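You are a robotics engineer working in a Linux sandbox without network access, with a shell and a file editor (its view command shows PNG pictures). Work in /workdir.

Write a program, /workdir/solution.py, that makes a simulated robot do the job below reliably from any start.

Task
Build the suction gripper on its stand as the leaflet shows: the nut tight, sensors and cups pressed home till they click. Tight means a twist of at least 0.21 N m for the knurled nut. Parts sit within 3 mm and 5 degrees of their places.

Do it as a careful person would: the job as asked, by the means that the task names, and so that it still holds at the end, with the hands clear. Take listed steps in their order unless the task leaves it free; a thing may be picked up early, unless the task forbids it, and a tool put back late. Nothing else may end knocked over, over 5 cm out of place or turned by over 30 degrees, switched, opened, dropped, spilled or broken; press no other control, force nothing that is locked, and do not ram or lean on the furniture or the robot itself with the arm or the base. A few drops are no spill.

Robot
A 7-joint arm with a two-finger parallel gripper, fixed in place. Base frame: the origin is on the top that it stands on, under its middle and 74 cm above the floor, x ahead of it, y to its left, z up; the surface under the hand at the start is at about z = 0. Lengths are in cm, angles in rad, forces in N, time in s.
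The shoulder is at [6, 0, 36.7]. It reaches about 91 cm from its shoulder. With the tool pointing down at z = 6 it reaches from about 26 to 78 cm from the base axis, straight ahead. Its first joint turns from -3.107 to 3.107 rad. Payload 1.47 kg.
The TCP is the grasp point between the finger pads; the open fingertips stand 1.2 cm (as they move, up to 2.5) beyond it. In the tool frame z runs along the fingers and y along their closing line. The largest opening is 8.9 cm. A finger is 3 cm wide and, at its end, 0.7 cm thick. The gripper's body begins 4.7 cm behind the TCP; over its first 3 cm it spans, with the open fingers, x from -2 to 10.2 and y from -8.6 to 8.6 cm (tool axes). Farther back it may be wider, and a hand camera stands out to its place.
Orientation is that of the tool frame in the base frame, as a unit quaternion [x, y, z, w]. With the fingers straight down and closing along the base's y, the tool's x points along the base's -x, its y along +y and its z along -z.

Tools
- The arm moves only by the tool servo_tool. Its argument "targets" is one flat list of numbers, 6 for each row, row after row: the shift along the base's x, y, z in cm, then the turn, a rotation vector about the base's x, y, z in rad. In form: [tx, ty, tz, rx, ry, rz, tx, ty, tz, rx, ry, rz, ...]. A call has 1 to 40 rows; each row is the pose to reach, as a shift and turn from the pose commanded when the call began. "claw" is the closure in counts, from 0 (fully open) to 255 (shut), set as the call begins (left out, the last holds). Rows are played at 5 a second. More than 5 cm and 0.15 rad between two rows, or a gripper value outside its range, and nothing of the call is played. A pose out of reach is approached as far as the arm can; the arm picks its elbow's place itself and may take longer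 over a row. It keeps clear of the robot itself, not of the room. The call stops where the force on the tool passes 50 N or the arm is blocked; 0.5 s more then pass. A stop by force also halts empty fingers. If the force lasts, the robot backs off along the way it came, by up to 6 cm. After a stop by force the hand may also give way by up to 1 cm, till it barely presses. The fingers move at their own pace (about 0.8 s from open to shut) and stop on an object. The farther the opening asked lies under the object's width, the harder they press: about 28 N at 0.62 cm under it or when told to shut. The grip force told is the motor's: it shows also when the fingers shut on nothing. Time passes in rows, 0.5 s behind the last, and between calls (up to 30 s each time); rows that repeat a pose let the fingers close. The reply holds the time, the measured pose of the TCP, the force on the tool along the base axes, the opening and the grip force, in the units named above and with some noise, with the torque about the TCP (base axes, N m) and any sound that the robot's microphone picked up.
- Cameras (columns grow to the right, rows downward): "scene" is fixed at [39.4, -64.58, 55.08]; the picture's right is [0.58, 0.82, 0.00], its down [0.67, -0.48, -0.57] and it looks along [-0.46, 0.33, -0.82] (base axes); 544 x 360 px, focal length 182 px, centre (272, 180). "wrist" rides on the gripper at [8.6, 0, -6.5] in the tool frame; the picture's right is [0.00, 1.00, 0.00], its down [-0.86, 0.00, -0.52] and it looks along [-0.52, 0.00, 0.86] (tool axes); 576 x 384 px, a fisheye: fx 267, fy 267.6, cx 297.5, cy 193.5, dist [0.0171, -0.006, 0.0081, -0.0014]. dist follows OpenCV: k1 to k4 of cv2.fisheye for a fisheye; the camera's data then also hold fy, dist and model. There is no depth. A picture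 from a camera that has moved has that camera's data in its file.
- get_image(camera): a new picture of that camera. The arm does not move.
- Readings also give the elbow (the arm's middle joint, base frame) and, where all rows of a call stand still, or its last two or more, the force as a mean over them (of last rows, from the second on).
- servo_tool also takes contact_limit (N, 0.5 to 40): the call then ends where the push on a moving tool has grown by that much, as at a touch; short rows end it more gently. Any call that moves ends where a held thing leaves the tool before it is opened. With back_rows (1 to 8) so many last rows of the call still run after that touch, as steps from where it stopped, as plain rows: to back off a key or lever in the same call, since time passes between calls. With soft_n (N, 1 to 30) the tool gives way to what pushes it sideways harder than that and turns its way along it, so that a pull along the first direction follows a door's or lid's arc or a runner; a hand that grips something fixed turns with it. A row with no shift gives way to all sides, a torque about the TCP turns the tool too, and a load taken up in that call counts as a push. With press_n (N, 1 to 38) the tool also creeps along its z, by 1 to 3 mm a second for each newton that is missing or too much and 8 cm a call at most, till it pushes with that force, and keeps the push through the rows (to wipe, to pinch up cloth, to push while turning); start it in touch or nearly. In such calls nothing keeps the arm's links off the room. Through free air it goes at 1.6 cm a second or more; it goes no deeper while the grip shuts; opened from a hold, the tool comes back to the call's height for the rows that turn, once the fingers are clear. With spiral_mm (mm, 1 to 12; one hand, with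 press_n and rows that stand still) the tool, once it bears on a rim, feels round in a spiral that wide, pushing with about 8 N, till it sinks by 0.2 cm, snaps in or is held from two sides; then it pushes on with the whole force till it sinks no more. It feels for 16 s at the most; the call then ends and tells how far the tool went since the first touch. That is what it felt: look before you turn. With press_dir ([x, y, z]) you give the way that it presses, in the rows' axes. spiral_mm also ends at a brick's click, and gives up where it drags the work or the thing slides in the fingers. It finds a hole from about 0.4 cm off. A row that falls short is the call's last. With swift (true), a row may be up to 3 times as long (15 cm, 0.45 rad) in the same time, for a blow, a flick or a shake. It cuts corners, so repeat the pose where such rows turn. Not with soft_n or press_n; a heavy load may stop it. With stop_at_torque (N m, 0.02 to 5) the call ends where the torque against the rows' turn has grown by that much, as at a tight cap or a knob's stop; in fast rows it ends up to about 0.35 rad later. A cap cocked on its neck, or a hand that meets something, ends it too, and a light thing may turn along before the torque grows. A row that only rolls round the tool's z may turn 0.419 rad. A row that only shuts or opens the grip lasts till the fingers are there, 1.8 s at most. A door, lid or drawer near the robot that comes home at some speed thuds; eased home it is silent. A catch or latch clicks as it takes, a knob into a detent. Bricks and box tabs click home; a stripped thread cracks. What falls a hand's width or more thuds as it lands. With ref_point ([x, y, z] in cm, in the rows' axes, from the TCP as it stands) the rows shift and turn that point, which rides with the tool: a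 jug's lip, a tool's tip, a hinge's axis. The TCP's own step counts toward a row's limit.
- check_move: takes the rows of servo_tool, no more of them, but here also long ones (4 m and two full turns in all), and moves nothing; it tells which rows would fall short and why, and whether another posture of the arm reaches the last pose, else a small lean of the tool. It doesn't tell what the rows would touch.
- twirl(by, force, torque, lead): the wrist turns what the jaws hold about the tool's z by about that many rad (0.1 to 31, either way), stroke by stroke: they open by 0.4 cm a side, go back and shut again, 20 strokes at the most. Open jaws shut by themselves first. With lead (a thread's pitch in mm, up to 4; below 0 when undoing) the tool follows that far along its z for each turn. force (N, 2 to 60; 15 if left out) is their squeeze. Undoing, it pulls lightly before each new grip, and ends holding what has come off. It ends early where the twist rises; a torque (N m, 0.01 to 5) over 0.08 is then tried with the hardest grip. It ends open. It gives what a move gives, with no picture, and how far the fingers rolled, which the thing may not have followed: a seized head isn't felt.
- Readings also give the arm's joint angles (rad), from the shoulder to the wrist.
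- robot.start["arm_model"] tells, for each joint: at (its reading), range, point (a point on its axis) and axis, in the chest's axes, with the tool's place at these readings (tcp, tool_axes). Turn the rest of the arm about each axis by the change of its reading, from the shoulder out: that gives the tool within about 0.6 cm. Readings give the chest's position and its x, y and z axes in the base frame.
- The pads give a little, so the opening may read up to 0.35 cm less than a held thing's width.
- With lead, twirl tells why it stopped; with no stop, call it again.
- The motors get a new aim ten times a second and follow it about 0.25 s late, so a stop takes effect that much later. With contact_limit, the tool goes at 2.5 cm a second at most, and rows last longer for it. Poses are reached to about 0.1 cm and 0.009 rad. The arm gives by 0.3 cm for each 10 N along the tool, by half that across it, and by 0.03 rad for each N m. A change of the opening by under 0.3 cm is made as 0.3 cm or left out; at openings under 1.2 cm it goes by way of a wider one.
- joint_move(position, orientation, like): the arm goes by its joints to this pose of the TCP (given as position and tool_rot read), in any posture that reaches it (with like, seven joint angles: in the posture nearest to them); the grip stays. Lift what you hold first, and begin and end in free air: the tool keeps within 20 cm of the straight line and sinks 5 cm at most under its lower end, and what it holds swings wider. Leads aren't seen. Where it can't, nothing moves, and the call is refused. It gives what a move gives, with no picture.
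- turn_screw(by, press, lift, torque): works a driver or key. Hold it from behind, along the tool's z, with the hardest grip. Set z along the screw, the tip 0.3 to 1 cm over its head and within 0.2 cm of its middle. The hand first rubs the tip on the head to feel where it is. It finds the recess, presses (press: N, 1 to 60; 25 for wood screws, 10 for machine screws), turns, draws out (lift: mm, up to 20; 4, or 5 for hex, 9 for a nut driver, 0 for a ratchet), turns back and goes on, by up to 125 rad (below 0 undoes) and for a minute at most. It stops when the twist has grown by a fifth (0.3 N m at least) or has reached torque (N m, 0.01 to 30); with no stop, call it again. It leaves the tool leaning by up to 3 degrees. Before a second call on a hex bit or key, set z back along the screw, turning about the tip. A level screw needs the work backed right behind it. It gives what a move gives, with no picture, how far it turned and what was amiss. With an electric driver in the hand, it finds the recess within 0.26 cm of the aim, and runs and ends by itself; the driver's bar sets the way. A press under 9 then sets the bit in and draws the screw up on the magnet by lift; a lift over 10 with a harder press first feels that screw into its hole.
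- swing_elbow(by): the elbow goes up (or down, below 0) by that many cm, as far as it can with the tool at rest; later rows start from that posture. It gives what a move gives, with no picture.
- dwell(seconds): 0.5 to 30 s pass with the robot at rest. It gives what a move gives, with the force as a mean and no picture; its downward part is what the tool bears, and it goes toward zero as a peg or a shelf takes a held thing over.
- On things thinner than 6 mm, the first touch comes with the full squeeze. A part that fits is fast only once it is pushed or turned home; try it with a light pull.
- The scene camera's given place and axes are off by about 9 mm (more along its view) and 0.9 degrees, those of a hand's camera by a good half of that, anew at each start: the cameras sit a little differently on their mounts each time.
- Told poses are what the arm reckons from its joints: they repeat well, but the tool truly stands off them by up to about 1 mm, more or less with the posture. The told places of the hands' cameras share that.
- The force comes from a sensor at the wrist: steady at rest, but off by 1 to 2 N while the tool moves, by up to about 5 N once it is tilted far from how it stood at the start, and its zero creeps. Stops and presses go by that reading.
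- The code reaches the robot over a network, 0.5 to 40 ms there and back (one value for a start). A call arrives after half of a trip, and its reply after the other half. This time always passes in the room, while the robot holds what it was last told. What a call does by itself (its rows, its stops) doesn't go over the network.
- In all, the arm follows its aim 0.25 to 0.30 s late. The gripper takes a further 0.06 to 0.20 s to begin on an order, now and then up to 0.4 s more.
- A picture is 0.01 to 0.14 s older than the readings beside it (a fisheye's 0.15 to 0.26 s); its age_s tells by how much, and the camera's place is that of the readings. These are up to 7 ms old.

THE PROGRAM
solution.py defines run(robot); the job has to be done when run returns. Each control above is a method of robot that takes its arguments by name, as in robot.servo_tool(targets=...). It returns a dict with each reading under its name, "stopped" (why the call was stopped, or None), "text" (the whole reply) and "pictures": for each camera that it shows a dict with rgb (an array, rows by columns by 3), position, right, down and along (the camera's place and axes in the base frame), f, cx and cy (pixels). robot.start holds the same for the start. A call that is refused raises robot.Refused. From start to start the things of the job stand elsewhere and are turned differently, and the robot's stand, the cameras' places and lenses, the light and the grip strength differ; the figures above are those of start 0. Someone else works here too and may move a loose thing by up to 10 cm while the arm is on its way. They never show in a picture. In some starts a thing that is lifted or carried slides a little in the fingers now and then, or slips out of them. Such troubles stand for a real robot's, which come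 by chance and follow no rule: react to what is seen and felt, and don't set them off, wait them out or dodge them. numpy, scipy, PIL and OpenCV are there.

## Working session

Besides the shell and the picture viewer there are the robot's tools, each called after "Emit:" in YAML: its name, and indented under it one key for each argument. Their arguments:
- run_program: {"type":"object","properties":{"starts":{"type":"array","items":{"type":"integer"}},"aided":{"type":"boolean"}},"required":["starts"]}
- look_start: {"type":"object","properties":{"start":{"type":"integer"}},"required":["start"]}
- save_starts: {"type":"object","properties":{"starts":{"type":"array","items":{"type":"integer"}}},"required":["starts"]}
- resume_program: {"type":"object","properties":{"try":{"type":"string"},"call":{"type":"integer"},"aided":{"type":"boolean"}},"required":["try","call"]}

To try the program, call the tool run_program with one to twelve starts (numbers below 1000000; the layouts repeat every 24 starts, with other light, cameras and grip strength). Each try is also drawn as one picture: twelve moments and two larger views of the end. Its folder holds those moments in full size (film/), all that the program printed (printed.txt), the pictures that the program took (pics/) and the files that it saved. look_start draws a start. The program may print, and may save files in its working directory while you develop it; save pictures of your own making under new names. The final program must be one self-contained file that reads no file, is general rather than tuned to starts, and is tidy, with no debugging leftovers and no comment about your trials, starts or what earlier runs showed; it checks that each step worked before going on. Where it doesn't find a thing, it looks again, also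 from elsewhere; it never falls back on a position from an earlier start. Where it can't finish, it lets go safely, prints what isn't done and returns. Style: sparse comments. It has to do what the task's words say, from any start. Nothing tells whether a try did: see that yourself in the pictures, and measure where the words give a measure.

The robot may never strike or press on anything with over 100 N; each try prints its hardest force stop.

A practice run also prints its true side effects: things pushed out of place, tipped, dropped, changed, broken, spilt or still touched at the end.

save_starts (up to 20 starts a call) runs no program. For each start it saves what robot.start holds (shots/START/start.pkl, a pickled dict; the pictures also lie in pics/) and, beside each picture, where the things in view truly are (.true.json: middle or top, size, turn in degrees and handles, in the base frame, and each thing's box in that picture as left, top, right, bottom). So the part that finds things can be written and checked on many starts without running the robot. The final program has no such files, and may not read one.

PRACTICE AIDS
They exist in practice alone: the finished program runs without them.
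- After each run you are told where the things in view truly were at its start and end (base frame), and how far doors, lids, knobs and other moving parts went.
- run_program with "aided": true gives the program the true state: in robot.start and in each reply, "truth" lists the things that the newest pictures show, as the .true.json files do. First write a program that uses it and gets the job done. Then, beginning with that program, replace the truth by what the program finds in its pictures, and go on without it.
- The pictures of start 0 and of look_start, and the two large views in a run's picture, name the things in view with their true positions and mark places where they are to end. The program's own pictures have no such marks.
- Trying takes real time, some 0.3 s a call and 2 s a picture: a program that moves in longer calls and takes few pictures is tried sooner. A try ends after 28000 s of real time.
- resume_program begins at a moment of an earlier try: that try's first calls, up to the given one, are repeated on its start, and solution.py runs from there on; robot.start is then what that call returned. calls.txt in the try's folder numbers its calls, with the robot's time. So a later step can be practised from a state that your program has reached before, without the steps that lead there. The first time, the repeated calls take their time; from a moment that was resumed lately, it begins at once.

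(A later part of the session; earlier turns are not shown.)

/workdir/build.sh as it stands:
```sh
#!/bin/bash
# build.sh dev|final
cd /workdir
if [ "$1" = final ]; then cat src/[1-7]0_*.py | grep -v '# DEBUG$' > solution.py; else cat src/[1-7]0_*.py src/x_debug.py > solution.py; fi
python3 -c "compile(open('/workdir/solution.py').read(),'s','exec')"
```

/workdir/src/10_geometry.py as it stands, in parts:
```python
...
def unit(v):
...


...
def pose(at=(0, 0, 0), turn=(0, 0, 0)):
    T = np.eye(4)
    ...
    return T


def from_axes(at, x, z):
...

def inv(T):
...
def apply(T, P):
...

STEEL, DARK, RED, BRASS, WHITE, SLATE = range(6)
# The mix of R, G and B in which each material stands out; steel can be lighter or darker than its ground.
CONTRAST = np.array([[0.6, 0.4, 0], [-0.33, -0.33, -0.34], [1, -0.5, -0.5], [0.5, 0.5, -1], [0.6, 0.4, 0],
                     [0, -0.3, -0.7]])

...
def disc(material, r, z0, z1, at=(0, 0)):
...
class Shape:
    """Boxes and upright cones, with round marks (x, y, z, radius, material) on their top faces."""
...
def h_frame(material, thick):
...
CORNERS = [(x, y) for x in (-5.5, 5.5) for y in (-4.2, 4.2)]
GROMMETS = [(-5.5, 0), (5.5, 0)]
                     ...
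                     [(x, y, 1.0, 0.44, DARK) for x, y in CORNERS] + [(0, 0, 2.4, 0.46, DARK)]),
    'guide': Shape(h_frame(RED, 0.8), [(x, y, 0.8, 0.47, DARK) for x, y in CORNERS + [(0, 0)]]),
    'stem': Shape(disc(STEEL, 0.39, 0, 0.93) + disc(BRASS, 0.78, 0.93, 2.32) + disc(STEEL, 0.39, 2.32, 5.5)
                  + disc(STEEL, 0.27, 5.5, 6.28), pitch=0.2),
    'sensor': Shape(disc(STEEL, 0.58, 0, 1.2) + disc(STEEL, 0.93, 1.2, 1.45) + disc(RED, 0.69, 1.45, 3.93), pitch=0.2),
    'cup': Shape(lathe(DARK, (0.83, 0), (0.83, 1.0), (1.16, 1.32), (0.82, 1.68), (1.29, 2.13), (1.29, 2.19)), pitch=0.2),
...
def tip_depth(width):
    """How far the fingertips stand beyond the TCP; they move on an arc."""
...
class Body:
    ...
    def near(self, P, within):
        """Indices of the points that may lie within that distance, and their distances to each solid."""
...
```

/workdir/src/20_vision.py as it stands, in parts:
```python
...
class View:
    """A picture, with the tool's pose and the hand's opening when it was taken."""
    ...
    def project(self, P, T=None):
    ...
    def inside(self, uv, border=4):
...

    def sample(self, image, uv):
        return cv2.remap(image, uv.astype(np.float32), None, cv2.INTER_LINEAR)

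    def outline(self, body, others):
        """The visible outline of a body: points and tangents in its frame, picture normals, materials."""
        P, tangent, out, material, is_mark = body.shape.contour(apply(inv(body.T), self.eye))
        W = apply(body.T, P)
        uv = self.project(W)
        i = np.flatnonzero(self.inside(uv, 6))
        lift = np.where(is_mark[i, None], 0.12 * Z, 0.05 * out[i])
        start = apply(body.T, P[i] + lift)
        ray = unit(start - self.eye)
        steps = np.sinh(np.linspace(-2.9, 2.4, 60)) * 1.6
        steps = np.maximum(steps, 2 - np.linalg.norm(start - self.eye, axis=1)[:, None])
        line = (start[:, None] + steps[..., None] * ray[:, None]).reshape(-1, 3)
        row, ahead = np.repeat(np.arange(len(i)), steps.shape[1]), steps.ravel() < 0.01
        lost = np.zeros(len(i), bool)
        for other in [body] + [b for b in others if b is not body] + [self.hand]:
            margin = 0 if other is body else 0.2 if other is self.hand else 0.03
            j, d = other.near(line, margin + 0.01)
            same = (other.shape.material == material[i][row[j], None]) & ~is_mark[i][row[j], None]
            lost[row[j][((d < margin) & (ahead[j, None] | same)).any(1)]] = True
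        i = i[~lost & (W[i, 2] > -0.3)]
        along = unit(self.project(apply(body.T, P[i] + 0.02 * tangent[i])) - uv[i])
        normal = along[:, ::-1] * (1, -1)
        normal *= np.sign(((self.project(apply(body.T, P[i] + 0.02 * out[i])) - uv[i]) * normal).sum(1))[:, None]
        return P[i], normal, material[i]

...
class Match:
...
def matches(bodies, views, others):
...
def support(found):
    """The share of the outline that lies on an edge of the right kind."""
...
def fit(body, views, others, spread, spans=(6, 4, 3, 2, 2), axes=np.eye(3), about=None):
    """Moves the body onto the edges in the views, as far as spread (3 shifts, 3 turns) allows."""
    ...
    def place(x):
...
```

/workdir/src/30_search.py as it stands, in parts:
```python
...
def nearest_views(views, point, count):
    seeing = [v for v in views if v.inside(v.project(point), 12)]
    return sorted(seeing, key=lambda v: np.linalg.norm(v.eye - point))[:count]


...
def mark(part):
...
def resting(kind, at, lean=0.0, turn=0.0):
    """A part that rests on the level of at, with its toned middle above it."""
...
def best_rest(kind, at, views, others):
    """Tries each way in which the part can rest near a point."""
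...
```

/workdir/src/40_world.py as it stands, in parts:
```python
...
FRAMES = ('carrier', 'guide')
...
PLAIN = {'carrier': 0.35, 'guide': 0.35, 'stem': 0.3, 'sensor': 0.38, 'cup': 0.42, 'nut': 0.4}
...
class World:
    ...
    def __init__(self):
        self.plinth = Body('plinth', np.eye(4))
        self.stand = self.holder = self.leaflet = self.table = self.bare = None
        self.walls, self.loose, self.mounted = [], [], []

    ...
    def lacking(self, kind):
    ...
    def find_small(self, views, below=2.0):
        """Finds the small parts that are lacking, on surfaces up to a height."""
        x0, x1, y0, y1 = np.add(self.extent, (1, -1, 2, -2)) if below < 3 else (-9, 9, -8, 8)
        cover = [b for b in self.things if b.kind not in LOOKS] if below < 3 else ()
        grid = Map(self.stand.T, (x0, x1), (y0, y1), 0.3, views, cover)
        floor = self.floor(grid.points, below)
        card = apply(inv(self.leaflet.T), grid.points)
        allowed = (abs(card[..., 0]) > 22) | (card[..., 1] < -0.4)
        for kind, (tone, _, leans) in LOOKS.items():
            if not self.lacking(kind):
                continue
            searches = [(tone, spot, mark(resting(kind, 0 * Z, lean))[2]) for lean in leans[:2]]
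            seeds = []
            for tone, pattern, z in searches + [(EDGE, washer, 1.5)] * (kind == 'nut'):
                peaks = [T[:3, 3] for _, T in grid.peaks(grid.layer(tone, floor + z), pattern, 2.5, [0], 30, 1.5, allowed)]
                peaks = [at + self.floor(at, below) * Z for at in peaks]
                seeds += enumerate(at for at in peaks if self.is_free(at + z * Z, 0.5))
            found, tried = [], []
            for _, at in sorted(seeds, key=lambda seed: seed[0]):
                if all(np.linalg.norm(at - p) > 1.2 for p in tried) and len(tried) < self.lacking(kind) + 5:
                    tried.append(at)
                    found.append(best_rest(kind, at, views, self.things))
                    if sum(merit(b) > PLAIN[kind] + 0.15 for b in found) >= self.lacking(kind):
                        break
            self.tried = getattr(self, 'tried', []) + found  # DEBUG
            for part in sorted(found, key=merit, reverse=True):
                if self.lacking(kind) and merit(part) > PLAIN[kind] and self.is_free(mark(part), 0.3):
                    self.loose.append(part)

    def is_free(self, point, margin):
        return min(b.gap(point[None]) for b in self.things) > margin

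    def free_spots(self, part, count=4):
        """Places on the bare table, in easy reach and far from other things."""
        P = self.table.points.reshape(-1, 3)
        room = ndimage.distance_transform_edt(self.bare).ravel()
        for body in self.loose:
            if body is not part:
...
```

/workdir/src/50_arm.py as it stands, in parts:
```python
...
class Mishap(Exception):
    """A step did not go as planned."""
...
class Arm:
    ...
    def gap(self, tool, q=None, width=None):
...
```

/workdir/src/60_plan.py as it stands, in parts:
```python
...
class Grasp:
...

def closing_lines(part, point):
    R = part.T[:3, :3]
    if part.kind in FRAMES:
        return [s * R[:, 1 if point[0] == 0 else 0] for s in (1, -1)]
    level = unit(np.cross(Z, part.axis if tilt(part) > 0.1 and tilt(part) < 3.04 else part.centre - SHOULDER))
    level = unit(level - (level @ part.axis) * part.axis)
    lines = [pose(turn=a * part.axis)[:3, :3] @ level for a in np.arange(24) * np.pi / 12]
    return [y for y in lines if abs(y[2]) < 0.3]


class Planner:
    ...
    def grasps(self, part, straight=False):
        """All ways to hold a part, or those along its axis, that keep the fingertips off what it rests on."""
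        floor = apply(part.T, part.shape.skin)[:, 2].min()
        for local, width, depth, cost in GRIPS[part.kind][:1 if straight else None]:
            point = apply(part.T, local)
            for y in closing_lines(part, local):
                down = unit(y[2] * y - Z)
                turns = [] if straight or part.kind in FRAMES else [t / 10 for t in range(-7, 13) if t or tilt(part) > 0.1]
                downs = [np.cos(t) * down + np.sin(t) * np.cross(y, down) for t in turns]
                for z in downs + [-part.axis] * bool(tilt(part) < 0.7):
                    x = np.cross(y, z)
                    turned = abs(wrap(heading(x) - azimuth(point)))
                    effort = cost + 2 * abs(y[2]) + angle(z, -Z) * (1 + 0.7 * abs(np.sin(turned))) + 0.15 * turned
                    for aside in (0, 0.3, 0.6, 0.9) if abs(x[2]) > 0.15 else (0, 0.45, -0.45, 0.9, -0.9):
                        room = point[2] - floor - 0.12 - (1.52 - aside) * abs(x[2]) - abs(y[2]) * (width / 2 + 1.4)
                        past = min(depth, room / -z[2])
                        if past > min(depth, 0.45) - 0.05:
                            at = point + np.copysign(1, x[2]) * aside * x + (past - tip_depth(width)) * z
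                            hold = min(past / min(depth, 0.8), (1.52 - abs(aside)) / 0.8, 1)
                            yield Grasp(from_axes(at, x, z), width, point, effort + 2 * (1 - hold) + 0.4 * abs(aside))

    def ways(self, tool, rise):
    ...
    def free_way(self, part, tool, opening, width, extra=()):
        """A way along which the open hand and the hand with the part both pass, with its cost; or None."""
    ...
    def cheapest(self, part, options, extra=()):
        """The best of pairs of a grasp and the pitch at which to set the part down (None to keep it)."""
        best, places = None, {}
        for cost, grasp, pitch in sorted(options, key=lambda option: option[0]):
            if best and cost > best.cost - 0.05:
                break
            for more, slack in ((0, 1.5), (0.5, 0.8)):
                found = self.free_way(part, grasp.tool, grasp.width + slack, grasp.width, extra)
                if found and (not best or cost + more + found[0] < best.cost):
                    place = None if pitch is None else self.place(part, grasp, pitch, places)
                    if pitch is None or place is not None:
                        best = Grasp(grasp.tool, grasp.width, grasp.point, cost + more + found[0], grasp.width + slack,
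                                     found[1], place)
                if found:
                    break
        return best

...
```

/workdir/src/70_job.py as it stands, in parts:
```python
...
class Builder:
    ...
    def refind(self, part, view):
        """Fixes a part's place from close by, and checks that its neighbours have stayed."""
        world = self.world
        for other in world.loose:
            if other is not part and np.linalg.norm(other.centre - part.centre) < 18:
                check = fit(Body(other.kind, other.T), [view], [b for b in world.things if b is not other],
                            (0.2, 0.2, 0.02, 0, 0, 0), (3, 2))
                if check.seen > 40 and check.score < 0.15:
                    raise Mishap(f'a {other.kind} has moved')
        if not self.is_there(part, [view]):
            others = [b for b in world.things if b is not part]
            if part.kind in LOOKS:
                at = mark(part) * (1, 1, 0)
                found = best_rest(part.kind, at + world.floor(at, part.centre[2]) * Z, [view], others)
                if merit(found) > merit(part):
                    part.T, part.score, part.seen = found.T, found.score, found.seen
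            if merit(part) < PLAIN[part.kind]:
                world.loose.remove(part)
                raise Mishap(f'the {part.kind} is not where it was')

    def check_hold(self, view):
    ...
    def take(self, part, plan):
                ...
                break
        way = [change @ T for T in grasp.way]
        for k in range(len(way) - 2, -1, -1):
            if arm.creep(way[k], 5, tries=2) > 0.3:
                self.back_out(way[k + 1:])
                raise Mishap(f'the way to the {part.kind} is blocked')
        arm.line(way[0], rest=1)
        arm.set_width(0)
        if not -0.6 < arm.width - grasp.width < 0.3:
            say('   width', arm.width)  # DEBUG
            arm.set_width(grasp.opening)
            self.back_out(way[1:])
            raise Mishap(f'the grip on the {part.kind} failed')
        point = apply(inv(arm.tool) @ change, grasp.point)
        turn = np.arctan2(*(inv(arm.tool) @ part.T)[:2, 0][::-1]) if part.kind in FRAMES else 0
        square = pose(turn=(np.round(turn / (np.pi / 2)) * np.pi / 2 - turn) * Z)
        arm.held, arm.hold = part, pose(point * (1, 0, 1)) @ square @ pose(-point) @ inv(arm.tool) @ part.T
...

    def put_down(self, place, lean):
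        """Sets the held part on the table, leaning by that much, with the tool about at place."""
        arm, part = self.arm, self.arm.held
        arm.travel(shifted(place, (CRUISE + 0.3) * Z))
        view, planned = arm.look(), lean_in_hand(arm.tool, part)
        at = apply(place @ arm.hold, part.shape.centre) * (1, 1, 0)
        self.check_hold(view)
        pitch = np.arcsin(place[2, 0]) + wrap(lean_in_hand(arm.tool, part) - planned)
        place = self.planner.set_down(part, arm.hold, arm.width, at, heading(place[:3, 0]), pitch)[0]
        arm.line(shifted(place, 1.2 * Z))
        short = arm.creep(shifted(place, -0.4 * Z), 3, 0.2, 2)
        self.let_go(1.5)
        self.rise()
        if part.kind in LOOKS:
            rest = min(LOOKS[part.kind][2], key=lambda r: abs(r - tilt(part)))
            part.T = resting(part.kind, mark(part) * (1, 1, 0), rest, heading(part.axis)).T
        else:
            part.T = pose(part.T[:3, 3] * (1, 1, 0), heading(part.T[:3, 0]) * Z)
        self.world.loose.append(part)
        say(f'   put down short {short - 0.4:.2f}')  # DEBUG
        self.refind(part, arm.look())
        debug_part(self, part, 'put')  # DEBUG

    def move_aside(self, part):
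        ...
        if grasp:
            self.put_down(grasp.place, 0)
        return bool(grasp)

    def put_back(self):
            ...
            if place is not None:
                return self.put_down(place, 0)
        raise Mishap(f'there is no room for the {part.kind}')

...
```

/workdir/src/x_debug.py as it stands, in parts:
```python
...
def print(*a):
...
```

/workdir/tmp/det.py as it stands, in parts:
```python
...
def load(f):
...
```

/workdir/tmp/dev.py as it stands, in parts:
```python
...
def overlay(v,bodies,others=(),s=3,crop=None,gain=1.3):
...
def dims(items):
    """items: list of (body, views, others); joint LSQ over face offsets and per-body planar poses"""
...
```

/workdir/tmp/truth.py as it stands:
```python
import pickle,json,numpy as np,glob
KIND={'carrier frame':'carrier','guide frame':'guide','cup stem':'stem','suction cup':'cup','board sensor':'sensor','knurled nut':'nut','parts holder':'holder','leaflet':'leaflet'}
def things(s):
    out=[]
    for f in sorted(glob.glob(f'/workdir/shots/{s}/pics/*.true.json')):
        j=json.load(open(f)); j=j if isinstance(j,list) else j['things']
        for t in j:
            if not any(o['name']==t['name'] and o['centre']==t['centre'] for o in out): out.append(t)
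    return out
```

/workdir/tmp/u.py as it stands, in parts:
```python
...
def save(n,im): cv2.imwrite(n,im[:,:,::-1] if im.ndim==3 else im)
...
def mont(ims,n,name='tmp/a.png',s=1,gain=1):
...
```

View /workdir/tmp/o.png

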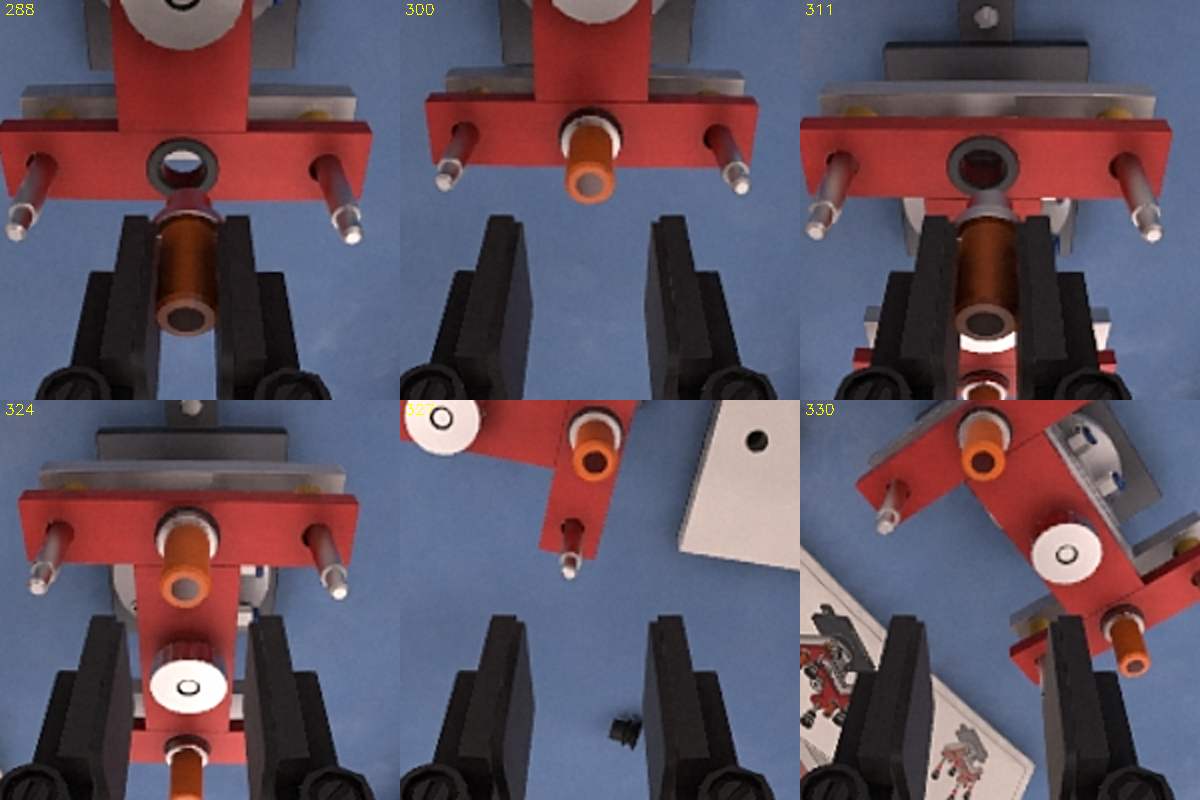

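```bash
cd /workdir; ls runs/016_start0/pics | wc -l; cat tmp/det.py; python3 - <<'E'
import re
p='src/10_geometry.py'; s=open(p).read()
s=s.replace("STEEL, DARK, RED, BRASS, WHITE, SLATE = range(6)","STEEL, DARK, RED, BRASS, WHITE, SLATE, AMBER = range(7)")
s=s.replace("[0, -0.3, -0.7]])","[0, -0.3, -0.7], [0.4, 0.35, -0.75]])")
s=s.replace("""disc(RED, 0.69, 1.45, 3.93), pitch=0.2),""","""disc(AMBER, 0.69, 1.45, 3.93),
                    [(0, 0, 3.93, 0.43, STEEL)], pitch=0.2),""")
s=s.replace("""Shape(h_frame(RED, 0.8), [""","""Shape(h_frame(RED, 0.8) + sum((disc(DARK, 1.05, 0.8, 1.03, at) for at in GROMMETS), []),
                   [""")
open(p,'w').write(s)
p='src/20_vision.py'; s=open(p).read()
a=s.index("        row, ahead = np.repeat"); b=s.index("        along = unit(self.project(apply(body.T, P[i] + 0.02 * tangent")
s=s[:a]+"""        met = np.full(steps.shape, -1)
        for other in [body] + [b for b in others if b is not body] + [self.hand]:
            margin = 0 if other is body else 0.2 if other is self.hand else 0.03
            j, d = other.near(line, margin + 0.01)
            within = d.min(1) < margin
            met.flat[j[within]] = other.shape.material[d.argmin(1)[within]]
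        first = np.arange(len(i)), (met >= 0).argmax(1)
        lost = (met[first] >= 0) & ((steps[first] < 0.01) | ((met[first] == material[i]) & ~is_mark[i]))
        i = i[~lost & (W[i, 2] > -0.3)]
"""+s[b:]
open(p,'w').write(s)
E
cat > tmp/a.py <<'E'
exec(open('/workdir/tmp/dev.py').read())
def V(run,n):
    p=pickle.load(open(f'/workdir/runs/{run}/v{n}.pkl','rb')); return View(*p[:5])
S=pose([31.36,-32.89,-0.04],np.radians(-89.9)*Z)
stand=Body('stand',S);car=Body('carrier',S@pose([0,0,6.2]));gu=Body('guide',S@pose([0,0,8.6]))
stems=[Body('stem',car.T@pose([x,y,.07])) for x,y in CORNERS]
se=[Body('sensor',gu.T@pose([x,y,-.17])) for x,y in GROMMETS];nut=Body('nut',gu.T@pose([0,0,.8]))
al=[stand,car,gu,nut]+stems+se
vs=[V('016_start0',n) for n in (324,327,330)]
fit(gu,vs,al,(.1,.1,.02,0,0,.01));print(gu.score)
dims([(gu,vs+[V('016_start0',221),V('016_start0',275)],al)])
for s in se: fit(s,vs,al,(.1,.1,.03,0,0,0));print(s.score,s.seen,s.T[:3,3])
dims([(s,vs,al) for s in se])
save(mont([overlay(v,[gu]+se,al,4,(se[1].centre,200)) for v in vs],3),'/workdir/tmp/o.png')
E
cat tmp/u.py; python3 tmp/a.py
```

```text
274
from dev import *
from truth import KIND
NOLOG=1;_p=print;exec(open('/workdir/src/x_debug.py').read());print=_p
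def load(f):
    data,truth,start=pickle.load(open(f,'rb'));g=white_balance(start['pictures']['wrist'])
    th=[]
    for t in truth:
        if not any(o['name']==t['name'] and o['centre']==t['centre'] for o in th): th.append(t)
    return [View(d,T,8.9,np.eye(4),g) for d,T in data],th
def detect(views,th,verbose=True):
    t0=time.time();w=World();w.stand=find_stand(views[:2]);mount=calibrate([w.stand],views,w.things,np.eye(4));w.find_bounds(views);w.find_frames(views);t1=time.time()
    sc=0;mount=calibrate([w.stand,w.holder]+w.loose,views,w.things,mount);t2=time.time()
    w.find_small(views);t3=time.time()
    print('mount',mount[:3,3].round(2),round(sc,2),'times',round(t1-t0,1),round(t2-t1,1),round(t3-t2,1),'leaf',round(w.leaflet.score,2),'holder',round(w.holder.score,2))
    used=set()
    for b in w.loose+[b for b in w.tried if b not in w.loose]:
        c=[(np.linalg.norm(b.centre-t['centre']),i) for i,t in enumerate(th) if KIND.get(t['name'])==b.kind];d,i=min(c) if c else (99,0)
        ok=b in w.loose and d<.5 and abs(np.degrees(tilt(b))-th[i]['tilt'])<20
        if b in w.loose: used.add(i)
        if verbose or (b in w.loose)!=(d<.5) or (b in w.loose and (not ok or b.score<.6)): print('  ','*' if b in w.loose else ' ',b.kind,b.centre.round(1),'tilt',round(np.degrees(tilt(b))),'score',round(b.score,2),b.seen,'peak',round(getattr(b,'peak',0),2),'err',round(d,2),th[i]['tilt'] if d<2 else '')
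    for i,t in enumerate(th):
        if i not in used and KIND.get(t['name']) in COUNTS: print('   MISSED',t['name'],t['centre'],t['tilt'])
    L=[t for t in th if t['name']=='leaflet']
    if L: print('   leaflet',apply(inv(w.leaflet.T),L[0]['centre']).round(1),round(np.degrees(heading(w.leaflet.T[:3,0]))-L[0]['yaw'],1))
    return w
if __name__=='__main__':
    for f in sys.argv[2:]:
        print(f);detect(*load(f),verbose=sys.argv[1]=='v')
import pickle,cv2,numpy as np
def proj(c,P):
    P=np.asarray(P,float); d=P-c['position']
    x=d@c['right'];y=d@c['down'];z=d@c['along']
    if c.get('model')!='fisheye':
        return np.stack([c['cx']+c['f']*x/z,c['cy']+c['f']*y/z],-1)
    r=np.hypot(x,y)+1e-9;t=np.arctan2(r,z);k=c['dist'];t2=t*t
    td=t*(1+t2*(k[0]+t2*(k[1]+t2*(k[2]+t2*k[3]))))
    return np.stack([c['cx']+c['f']*td*x/r,c['cy']+c['fy']*td*y/r],-1)
def rect(c,o,u,v,w,h,s):
    a,b=np.meshgrid(np.arange(int(w*s))/s,np.arange(int(h*s))/s)
    P=np.array(o)+a[...,None]*np.array(u)+b[...,None]*np.array(v)
    q=proj(c,P).astype(np.float32)
    return cv2.remap(c['rgb'],q[...,0],q[...,1],cv2.INTER_CUBIC)
def save(n,im): cv2.imwrite(n,im[:,:,::-1] if im.ndim==3 else im)
def load(f,cam='wrist'): return pickle.load(open(f,'rb'))['pictures'][cam]
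def mont(ims,n,name='tmp/a.png',s=1,gain=1):
    ims=[cv2.resize(np.clip(i*float(gain),0,255).astype(np.uint8),None,fx=s,fy=s,interpolation=cv2.INTER_CUBIC) for i in ims]
    while len(ims)%n: ims.append(ims[0]*0)
    save(name,np.vstack([np.hstack(ims[i:i+n]) for i in range(0,len(ims),n)]))
from scipy.spatial.transform import Rotation as Rot
from scipy.optimize import least_squares
def rays(c,uv):
    uv=np.asarray(uv,float)
    x=(uv[...,0]-c['cx'])/c['f'];y=(uv[...,1]-c['cy'])/c['fy'];td=np.hypot(x,y)+1e-12;t=td.copy();k=c['dist']
    for _ in range(6):
        t2=t*t; t=td/(1+t2*(k[0]+t2*(k[1]+t2*(k[2]+t2*k[3]))))
    s=np.sin(t)/td
    return (x*s)[...,None]*c['right']+(y*s)[...,None]*c['down']+np.cos(t)[...,None]*c['along']
def fix(c,x):
    c=dict(c);A=np.stack([c['right'],c['down'],c['along']],1)
    u,_,vt=np.linalg.svd(A);A=u@vt
    c['position']=c['position']+A@x[:3];A=A@Rot.from_rotvec(x[3:6]).as_matrix()
    c['right'],c['down'],c['along']=A.T
    return c
def tri2(p1,d1,p2,d2):
    w=p1-p2;b=(d1*d2).sum(-1);d=(d1*w).sum(-1);e=(d2*w).sum(-1);den=1-b*b+1e-9
    s=(b*e-d)/den;t=(e-b*d)/den
    A=p1+s[...,None]*d1;B=p2+t[...,None]*d2
    return (A+B)/2,np.linalg.norm(A-B,axis=-1),s,t
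def grid(c,o,u,v,a0,a1,b0,b1,s=60,step=1):
    """rectified view of plane o+a*u+b*v, b upward, with a cm grid"""
    o=np.array(o,float);u=np.array(u,float);v=np.array(v,float)
    im=rect(c,o+a0*u+b1*v,u,-v,a1-a0,b1-b0,s).copy()
    ov=im.copy()
    for a in np.arange(np.ceil(a0),a1,step):
        x=int(round((a-a0)*s));cv2.line(ov,(x,0),(x,im.shape[0]),(0,255,0),1);cv2.putText(im,f'{a:g}',(x+2,12),0,.45,(255,255,0),1);cv2.putText(ov,f'{a:g}',(x+2,12),0,.45,(255,255,0),1)
    for b in np.arange(np.ceil(b0),b1,step):
        y=int(round((b1-b)*s));cv2.line(ov,(0,y),(im.shape[1],y),(0,255,0),1);cv2.putText(im,f'{b:g}',(2,y-2),0,.45,(255,255,0),1);cv2.putText(ov,f'{b:g}',(2,y-2),0,.45,(255,255,0),1)
    return (im*.7+ov*.3).astype(np.uint8)
def ax(deg):
    a=np.radians(deg);return np.array([np.cos(a),np.sin(a),0]),np.array([-np.sin(a),np.cos(a),0])
0.80104934556197
   x 4.32?? y 1.76 z 0.00?? 1.01??
   x 4.32..6.64 y 5.48 z 0.00?? 0.82?
   x -6.64?..-4.32 y 5.47 z 0.00?? 0.82?
   r 1.06 z 0.83? 0.91??
   r 1.06 z 0.92?? 1.04??
   mark r 0.49? z 0.78?;   mark r 0.49? z 0.74??;   mark r 0.49 z 0.80?;   mark r 0.48 z 0.79?;   mark r 0.47?? z 0.80??;
0.7862436291881036 203 [ 31.53068146 -27.36298799   8.4135533 ]
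0.712487914895812 239 [ 31.38849163 -38.36751756   8.44157425]
   r 0.58?? z 0.00?? 1.20??
   r 0.91 z 1.36? 1.62?
   r 0.68 z 1.57? 3.94
   mark r 0.38 z 4.01;Traceback (most recent call last):
  File "/workdir/tmp/a.py", line 14, in <module>
    save(mont([overlay(v,[gu]+se,al,4,(se[1].centre,200)) for v in vs],3),'/workdir/tmp/o.png')
    ~~~~^^^^^^^^^^^^^^^^^^^^^^^^^^^^^^^^^^^^^^^^^^^^^^^^^^^^^^^^^^^^^^^^^^^^^^^^^^^^^^^^^^^^^^^
  File "/workdir/tmp/u.py", line 15, in save
    def save(n,im): cv2.imwrite(n,im[:,:,::-1] if im.ndim==3 else im)
                                                  ^^^^^^^
AttributeError: 'str' object has no attribute 'ndim'
```

```bash
cd /workdir; sed -i 's/\[(0, 0, 3.93, 0.43, STEEL)\]/[(0, 0, 3.96, 0.38, STEEL)]/' src/10_geometry.py; cd tmp; python3 det.py v ../runs/016_start0/survey0.pkl | grep -v 'stem\|sensor'
```

```text
../runs/016_start0/survey0.pkl
mount [ 0.31  0.13 -0.11] 0 times 2.9 1.1 6.1 leaf 0.95 holder 0.73
   * guide [31.   0.2  0.5] tilt 0 score 0.78 831 peak 0 err 0.16 0
   * carrier [ 33.6 -17.3   1.1] tilt 0 score 0.75 678 peak 0 err 0.16 0
   * cup [ 43.8 -54.6   1. ] tilt 0 score 0.97 421 peak 0 err 0.15 0
   * cup [ 31.3 -64.3   2.6] tilt 0 score 0.94 375 peak 0 err 0.17 0
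   * cup [ 42.2 -43.3   1. ] tilt 0 score 0.91 388 peak 0 err 0.15 0
   * cup [ 37.8 -35.8   1. ] tilt 77 score 0.88 378 peak 0 err 0.15 77
     nut [ 28.  -13.2   0.2] tilt 1 score 0.64 148 peak 0 err 38.36 
   MISSED knurled nut [29.7, -51.5, 2.4] 0
   leaflet [-0.1 16.4 -2.9] 0.0
```

```bash
cd /workdir/tmp; cat > a.py <<'E'
from det import *
views,th=load('../runs/016_start0/survey2.pkl')
p=pickle.load(open('../runs/016_start0/v288.pkl','rb'));mount=p[3]
for v in views: v.T=v.told@mount
c=resting('cup',np.array([5.46,-46.3,0]),1.34,np.radians(-89.5));c.T[:2,3]=5.45,-45.08
vs=nearest_views(views,c.centre,4);print(len(vs),[np.linalg.norm(v.eye-c.centre).round() for v in vs])
fit(c,vs,[],(.5,.5,.02,0,0,.1));print(c.score,c.seen,c.T[:3,3])
ims=[overlay(v,[c],[],5,(c.centre,130)) for v in vs]
for v in vs: print(support(matches([c],[v],[])))
mont(ims,4,'/workdir/tmp/o.png')
E
python3 a.py; grep -n "moved; trying" -B3 ../runs/016_start1/log.txt | cut -c1-150; sed -n 85,90p ../runs/016_start1/calls.txt | cut -c1-100
```

```text
4 [np.float64(32.0), np.float64(35.0), np.float64(37.0), np.float64(39.0)]
0.4504824859668344 410 [  5.45523081 -45.09756711   0.76888473]
0.9067889677213478
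0.9030714478704954
0.002863322620180935
0.006892173690595894
36-   put down short -0.03
37-   put@84 [51.51 -6.34 -0.01] yaw -102.3 tilt 0 score 0.91 96 err [ 0.3 -0.  -0. ] T0
38- take nut [46.37 13.54  0.01] yaw 0.0 tilt 0 by [46.37 13.54  2.79] yaw -71.5 tilt 180 open 4.2 cost 0.24 legs 2 [ 59.3  -11.45   2.78] yaw -12.1 t
39:## a stem has moved; trying again
85 146.4 s servo_tool
86 149.0 s joint_move
87 150.1 s servo_tool
88 150.2 s get_image
89 151.6 s servo_tool
90 152.9 s servo_tool
```

View /workdir/tmp/o.png

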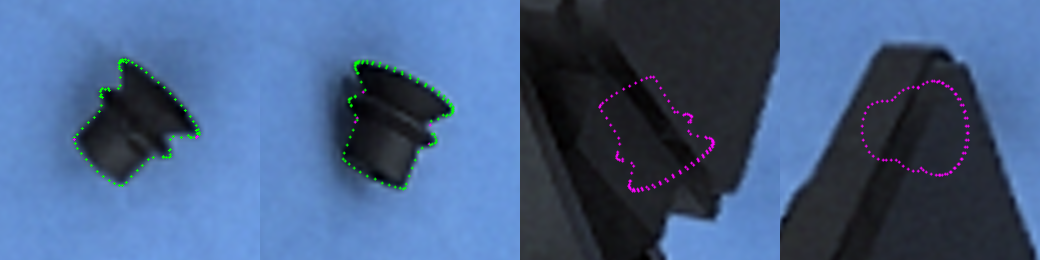

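```bash
cd /workdir; python3 - <<'E'
def sub(p,a,b):
    s=open(p).read(); assert s.count(a)==1,(p,a,s.count(a)); open(p,'w').write(s.replace(a,b))
p='src/20_vision.py'
sub(p,"""        steps = np.sinh(np.linspace(-2.9, 2.4, 60)) * 1.6
        steps = np.maximum(steps, 2 - np.linalg.norm(start - self.eye, axis=1)[:, None])
""","""        distance = np.linalg.norm(start - self.eye, axis=1)[:, None]
        steps = np.hstack([np.minimum(np.arange(4, 14, 0.6) - distance, -1),
                           np.maximum(np.sinh(np.linspace(-2.9, 2.4, 60)) * 1.6, 2 - distance)])
""")
sub(p,"""    def sample(self, image, uv):""","""    def shows(self, point):
        ray = self.eye + np.outer(np.arange(4, 14, 0.5), unit(point - self.eye))
        return self.inside(self.project(point), 12) and self.hand.gap(ray) > 0

    def sample(self, image, uv):""")
p='src/30_search.py'
sub(p,"""    seeing = [v for v in views if v.inside(v.project(point), 12)]
    return sorted(seeing, key=lambda v: np.linalg.norm(v.eye - point))[:count]""",
"""    return sorted((v for v in views if v.shows(point)), key=lambda v: np.linalg.norm(v.eye - point))[:count]""")
p='src/40_world.py'
sub(p,"np.add(self.extent, (1, -1, 2, -2))","np.add(self.extent, (4, -4, 2, -4))")
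sub(p,"self.walls, self.loose, self.mounted = [], [], []","self.walls, self.loose, self.mounted, self.ghosts = [], [], [], []")
a=open(p).read(); i=a.index("            found, tried = [], []"); j=a.index("    def is_free")
a=a[:i]+"""            found, tried = [], []
            for _, at in sorted(seeds, key=lambda seed: seed[0]):
                if all(np.linalg.norm(at - p) > 1.2 for p in tried) and len(tried) < self.lacking(kind) + 6:
                    tried.append(at)
                    part = best_rest(kind, at, views, self.things)
                    self.tried = getattr(self, 'tried', []) + [part]  # DEBUG
                    if self.is_free(mark(part), 0.3) and all(np.linalg.norm(mark(part) - mark(b)) > 1.2 for b in found):
                        found.append(part)
                    if sum(self.trust(b) > 0.62 for b in found) >= self.lacking(kind):
                        break
            for part in sorted(found, key=self.trust, reverse=True):
                if self.lacking(kind) and self.trust(part) > PLAIN[kind]:
                    self.loose.append(part)

    def trust(self, part):
        \"\"\"Less where little of it shows, or where a closer look has found none before.\"\"\"
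        doubts = sum(b.kind == part.kind and np.linalg.norm(b.centre - part.centre) < 1.5 for b in self.ghosts)
        return part.score * part.seen / (part.seen + 30) - 0.15 * doubts

"""+a[j:]
open(p,'w').write(a)
p='src/60_plan.py'
sub(p,"""                            yield Grasp(from_axes(at, x, z), width, point, effort + 2 * (1 - hold) + 0.4 * abs(aside))
""","""                            yield Grasp(from_axes(at, x, z), width, point, effort + 2 * (1 - hold) + 0.4 * abs(aside))
""")
sub(p,"""def closing_lines(part, point):""","""def pinched(part, tool, width):
    \"\"\"The width of all that would come between the pads.\"\"\"
    P = apply(inv(tool) @ part.T, part.shape.skin)
    between = (abs(P[:, 0]) < 1.65) & (P[:, 2] < tip_depth(width) + 0.1)
    return width if part.kind in FRAMES else max(width, 2 * abs(P[between, 1]).max(initial=0))


def closing_lines(part, point):""")
sub(p,"""            for more, slack in ((0, 1.5), (0.5, 0.8)):
                found = self.free_way(part, grasp.tool, grasp.width + slack, grasp.width, extra)
""","""            width = pinched(part, grasp.tool, grasp.width)
            cost += 1.5 * (width > grasp.width + 0.1)
            for more, slack in ((0, 1.5), (0.5, 0.8)):
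                found = self.free_way(part, grasp.tool, width + slack, grasp.width, extra)
""")
sub(p,"cost + more + found[0], grasp.width + slack,\n                                     found[1], place)","cost + more + found[0], width + slack, found[1],\n                                     place)")
p='src/70_job.py'
sub(p,"""        if not -0.6 < arm.width - grasp.width < 0.3:""","""        if not grasp.width - 0.6 < arm.width < pinched(part, arm.tool, grasp.width) + 0.3:""")
sub(p,"""                world.loose.remove(part)
                raise Mishap(f'the {part.kind} is not where""","""                world.loose.remove(part)
                world.ghosts.append(part)
                raise Mishap(f'the {part.kind} is not where""")
sub(p,"def put_down(self, place, lean):\n        \"\"\"Sets the held part on the table, leaning by that much, with the tool about at place.\"\"\"","def put_down(self, place):\n        \"\"\"Sets the held part on the table, with the tool about at place.\"\"\"")
sub(p,"self.put_down(grasp.place, 0)","self.put_down(grasp.place)")
sub(p,"self.put_down(place, 0)","self.put_down(place)")
E
cd tmp; python3 det.py q ../runs/016_start0/survey0.pkl ../runs/016_start1/survey0.pkl; cd ..; ./build.sh dev
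```

```text
../runs/016_start0/survey0.pkl
mount [ 0.31  0.13 -0.11] 0 times 3.4 1.5 7.7 leaf 0.95 holder 0.77
   leaflet [-0.1 16.4 -2.9] 0.0
../runs/016_start1/survey0.pkl
mount [-0.27 -0.52  0.78] 0 times 3.4 1.5 17.8 leaf 0.94 holder 0.62
   * stem [57.5 32.1  3.2] tilt 0 score 0.58 344 peak 0 err 0.28 0
   * stem [82.6 33.4  3.1] tilt 0 score 0.54 346 peak 0 err 0.32 0
   leaflet [-0.3 16.3 -2.8] 0.0
```

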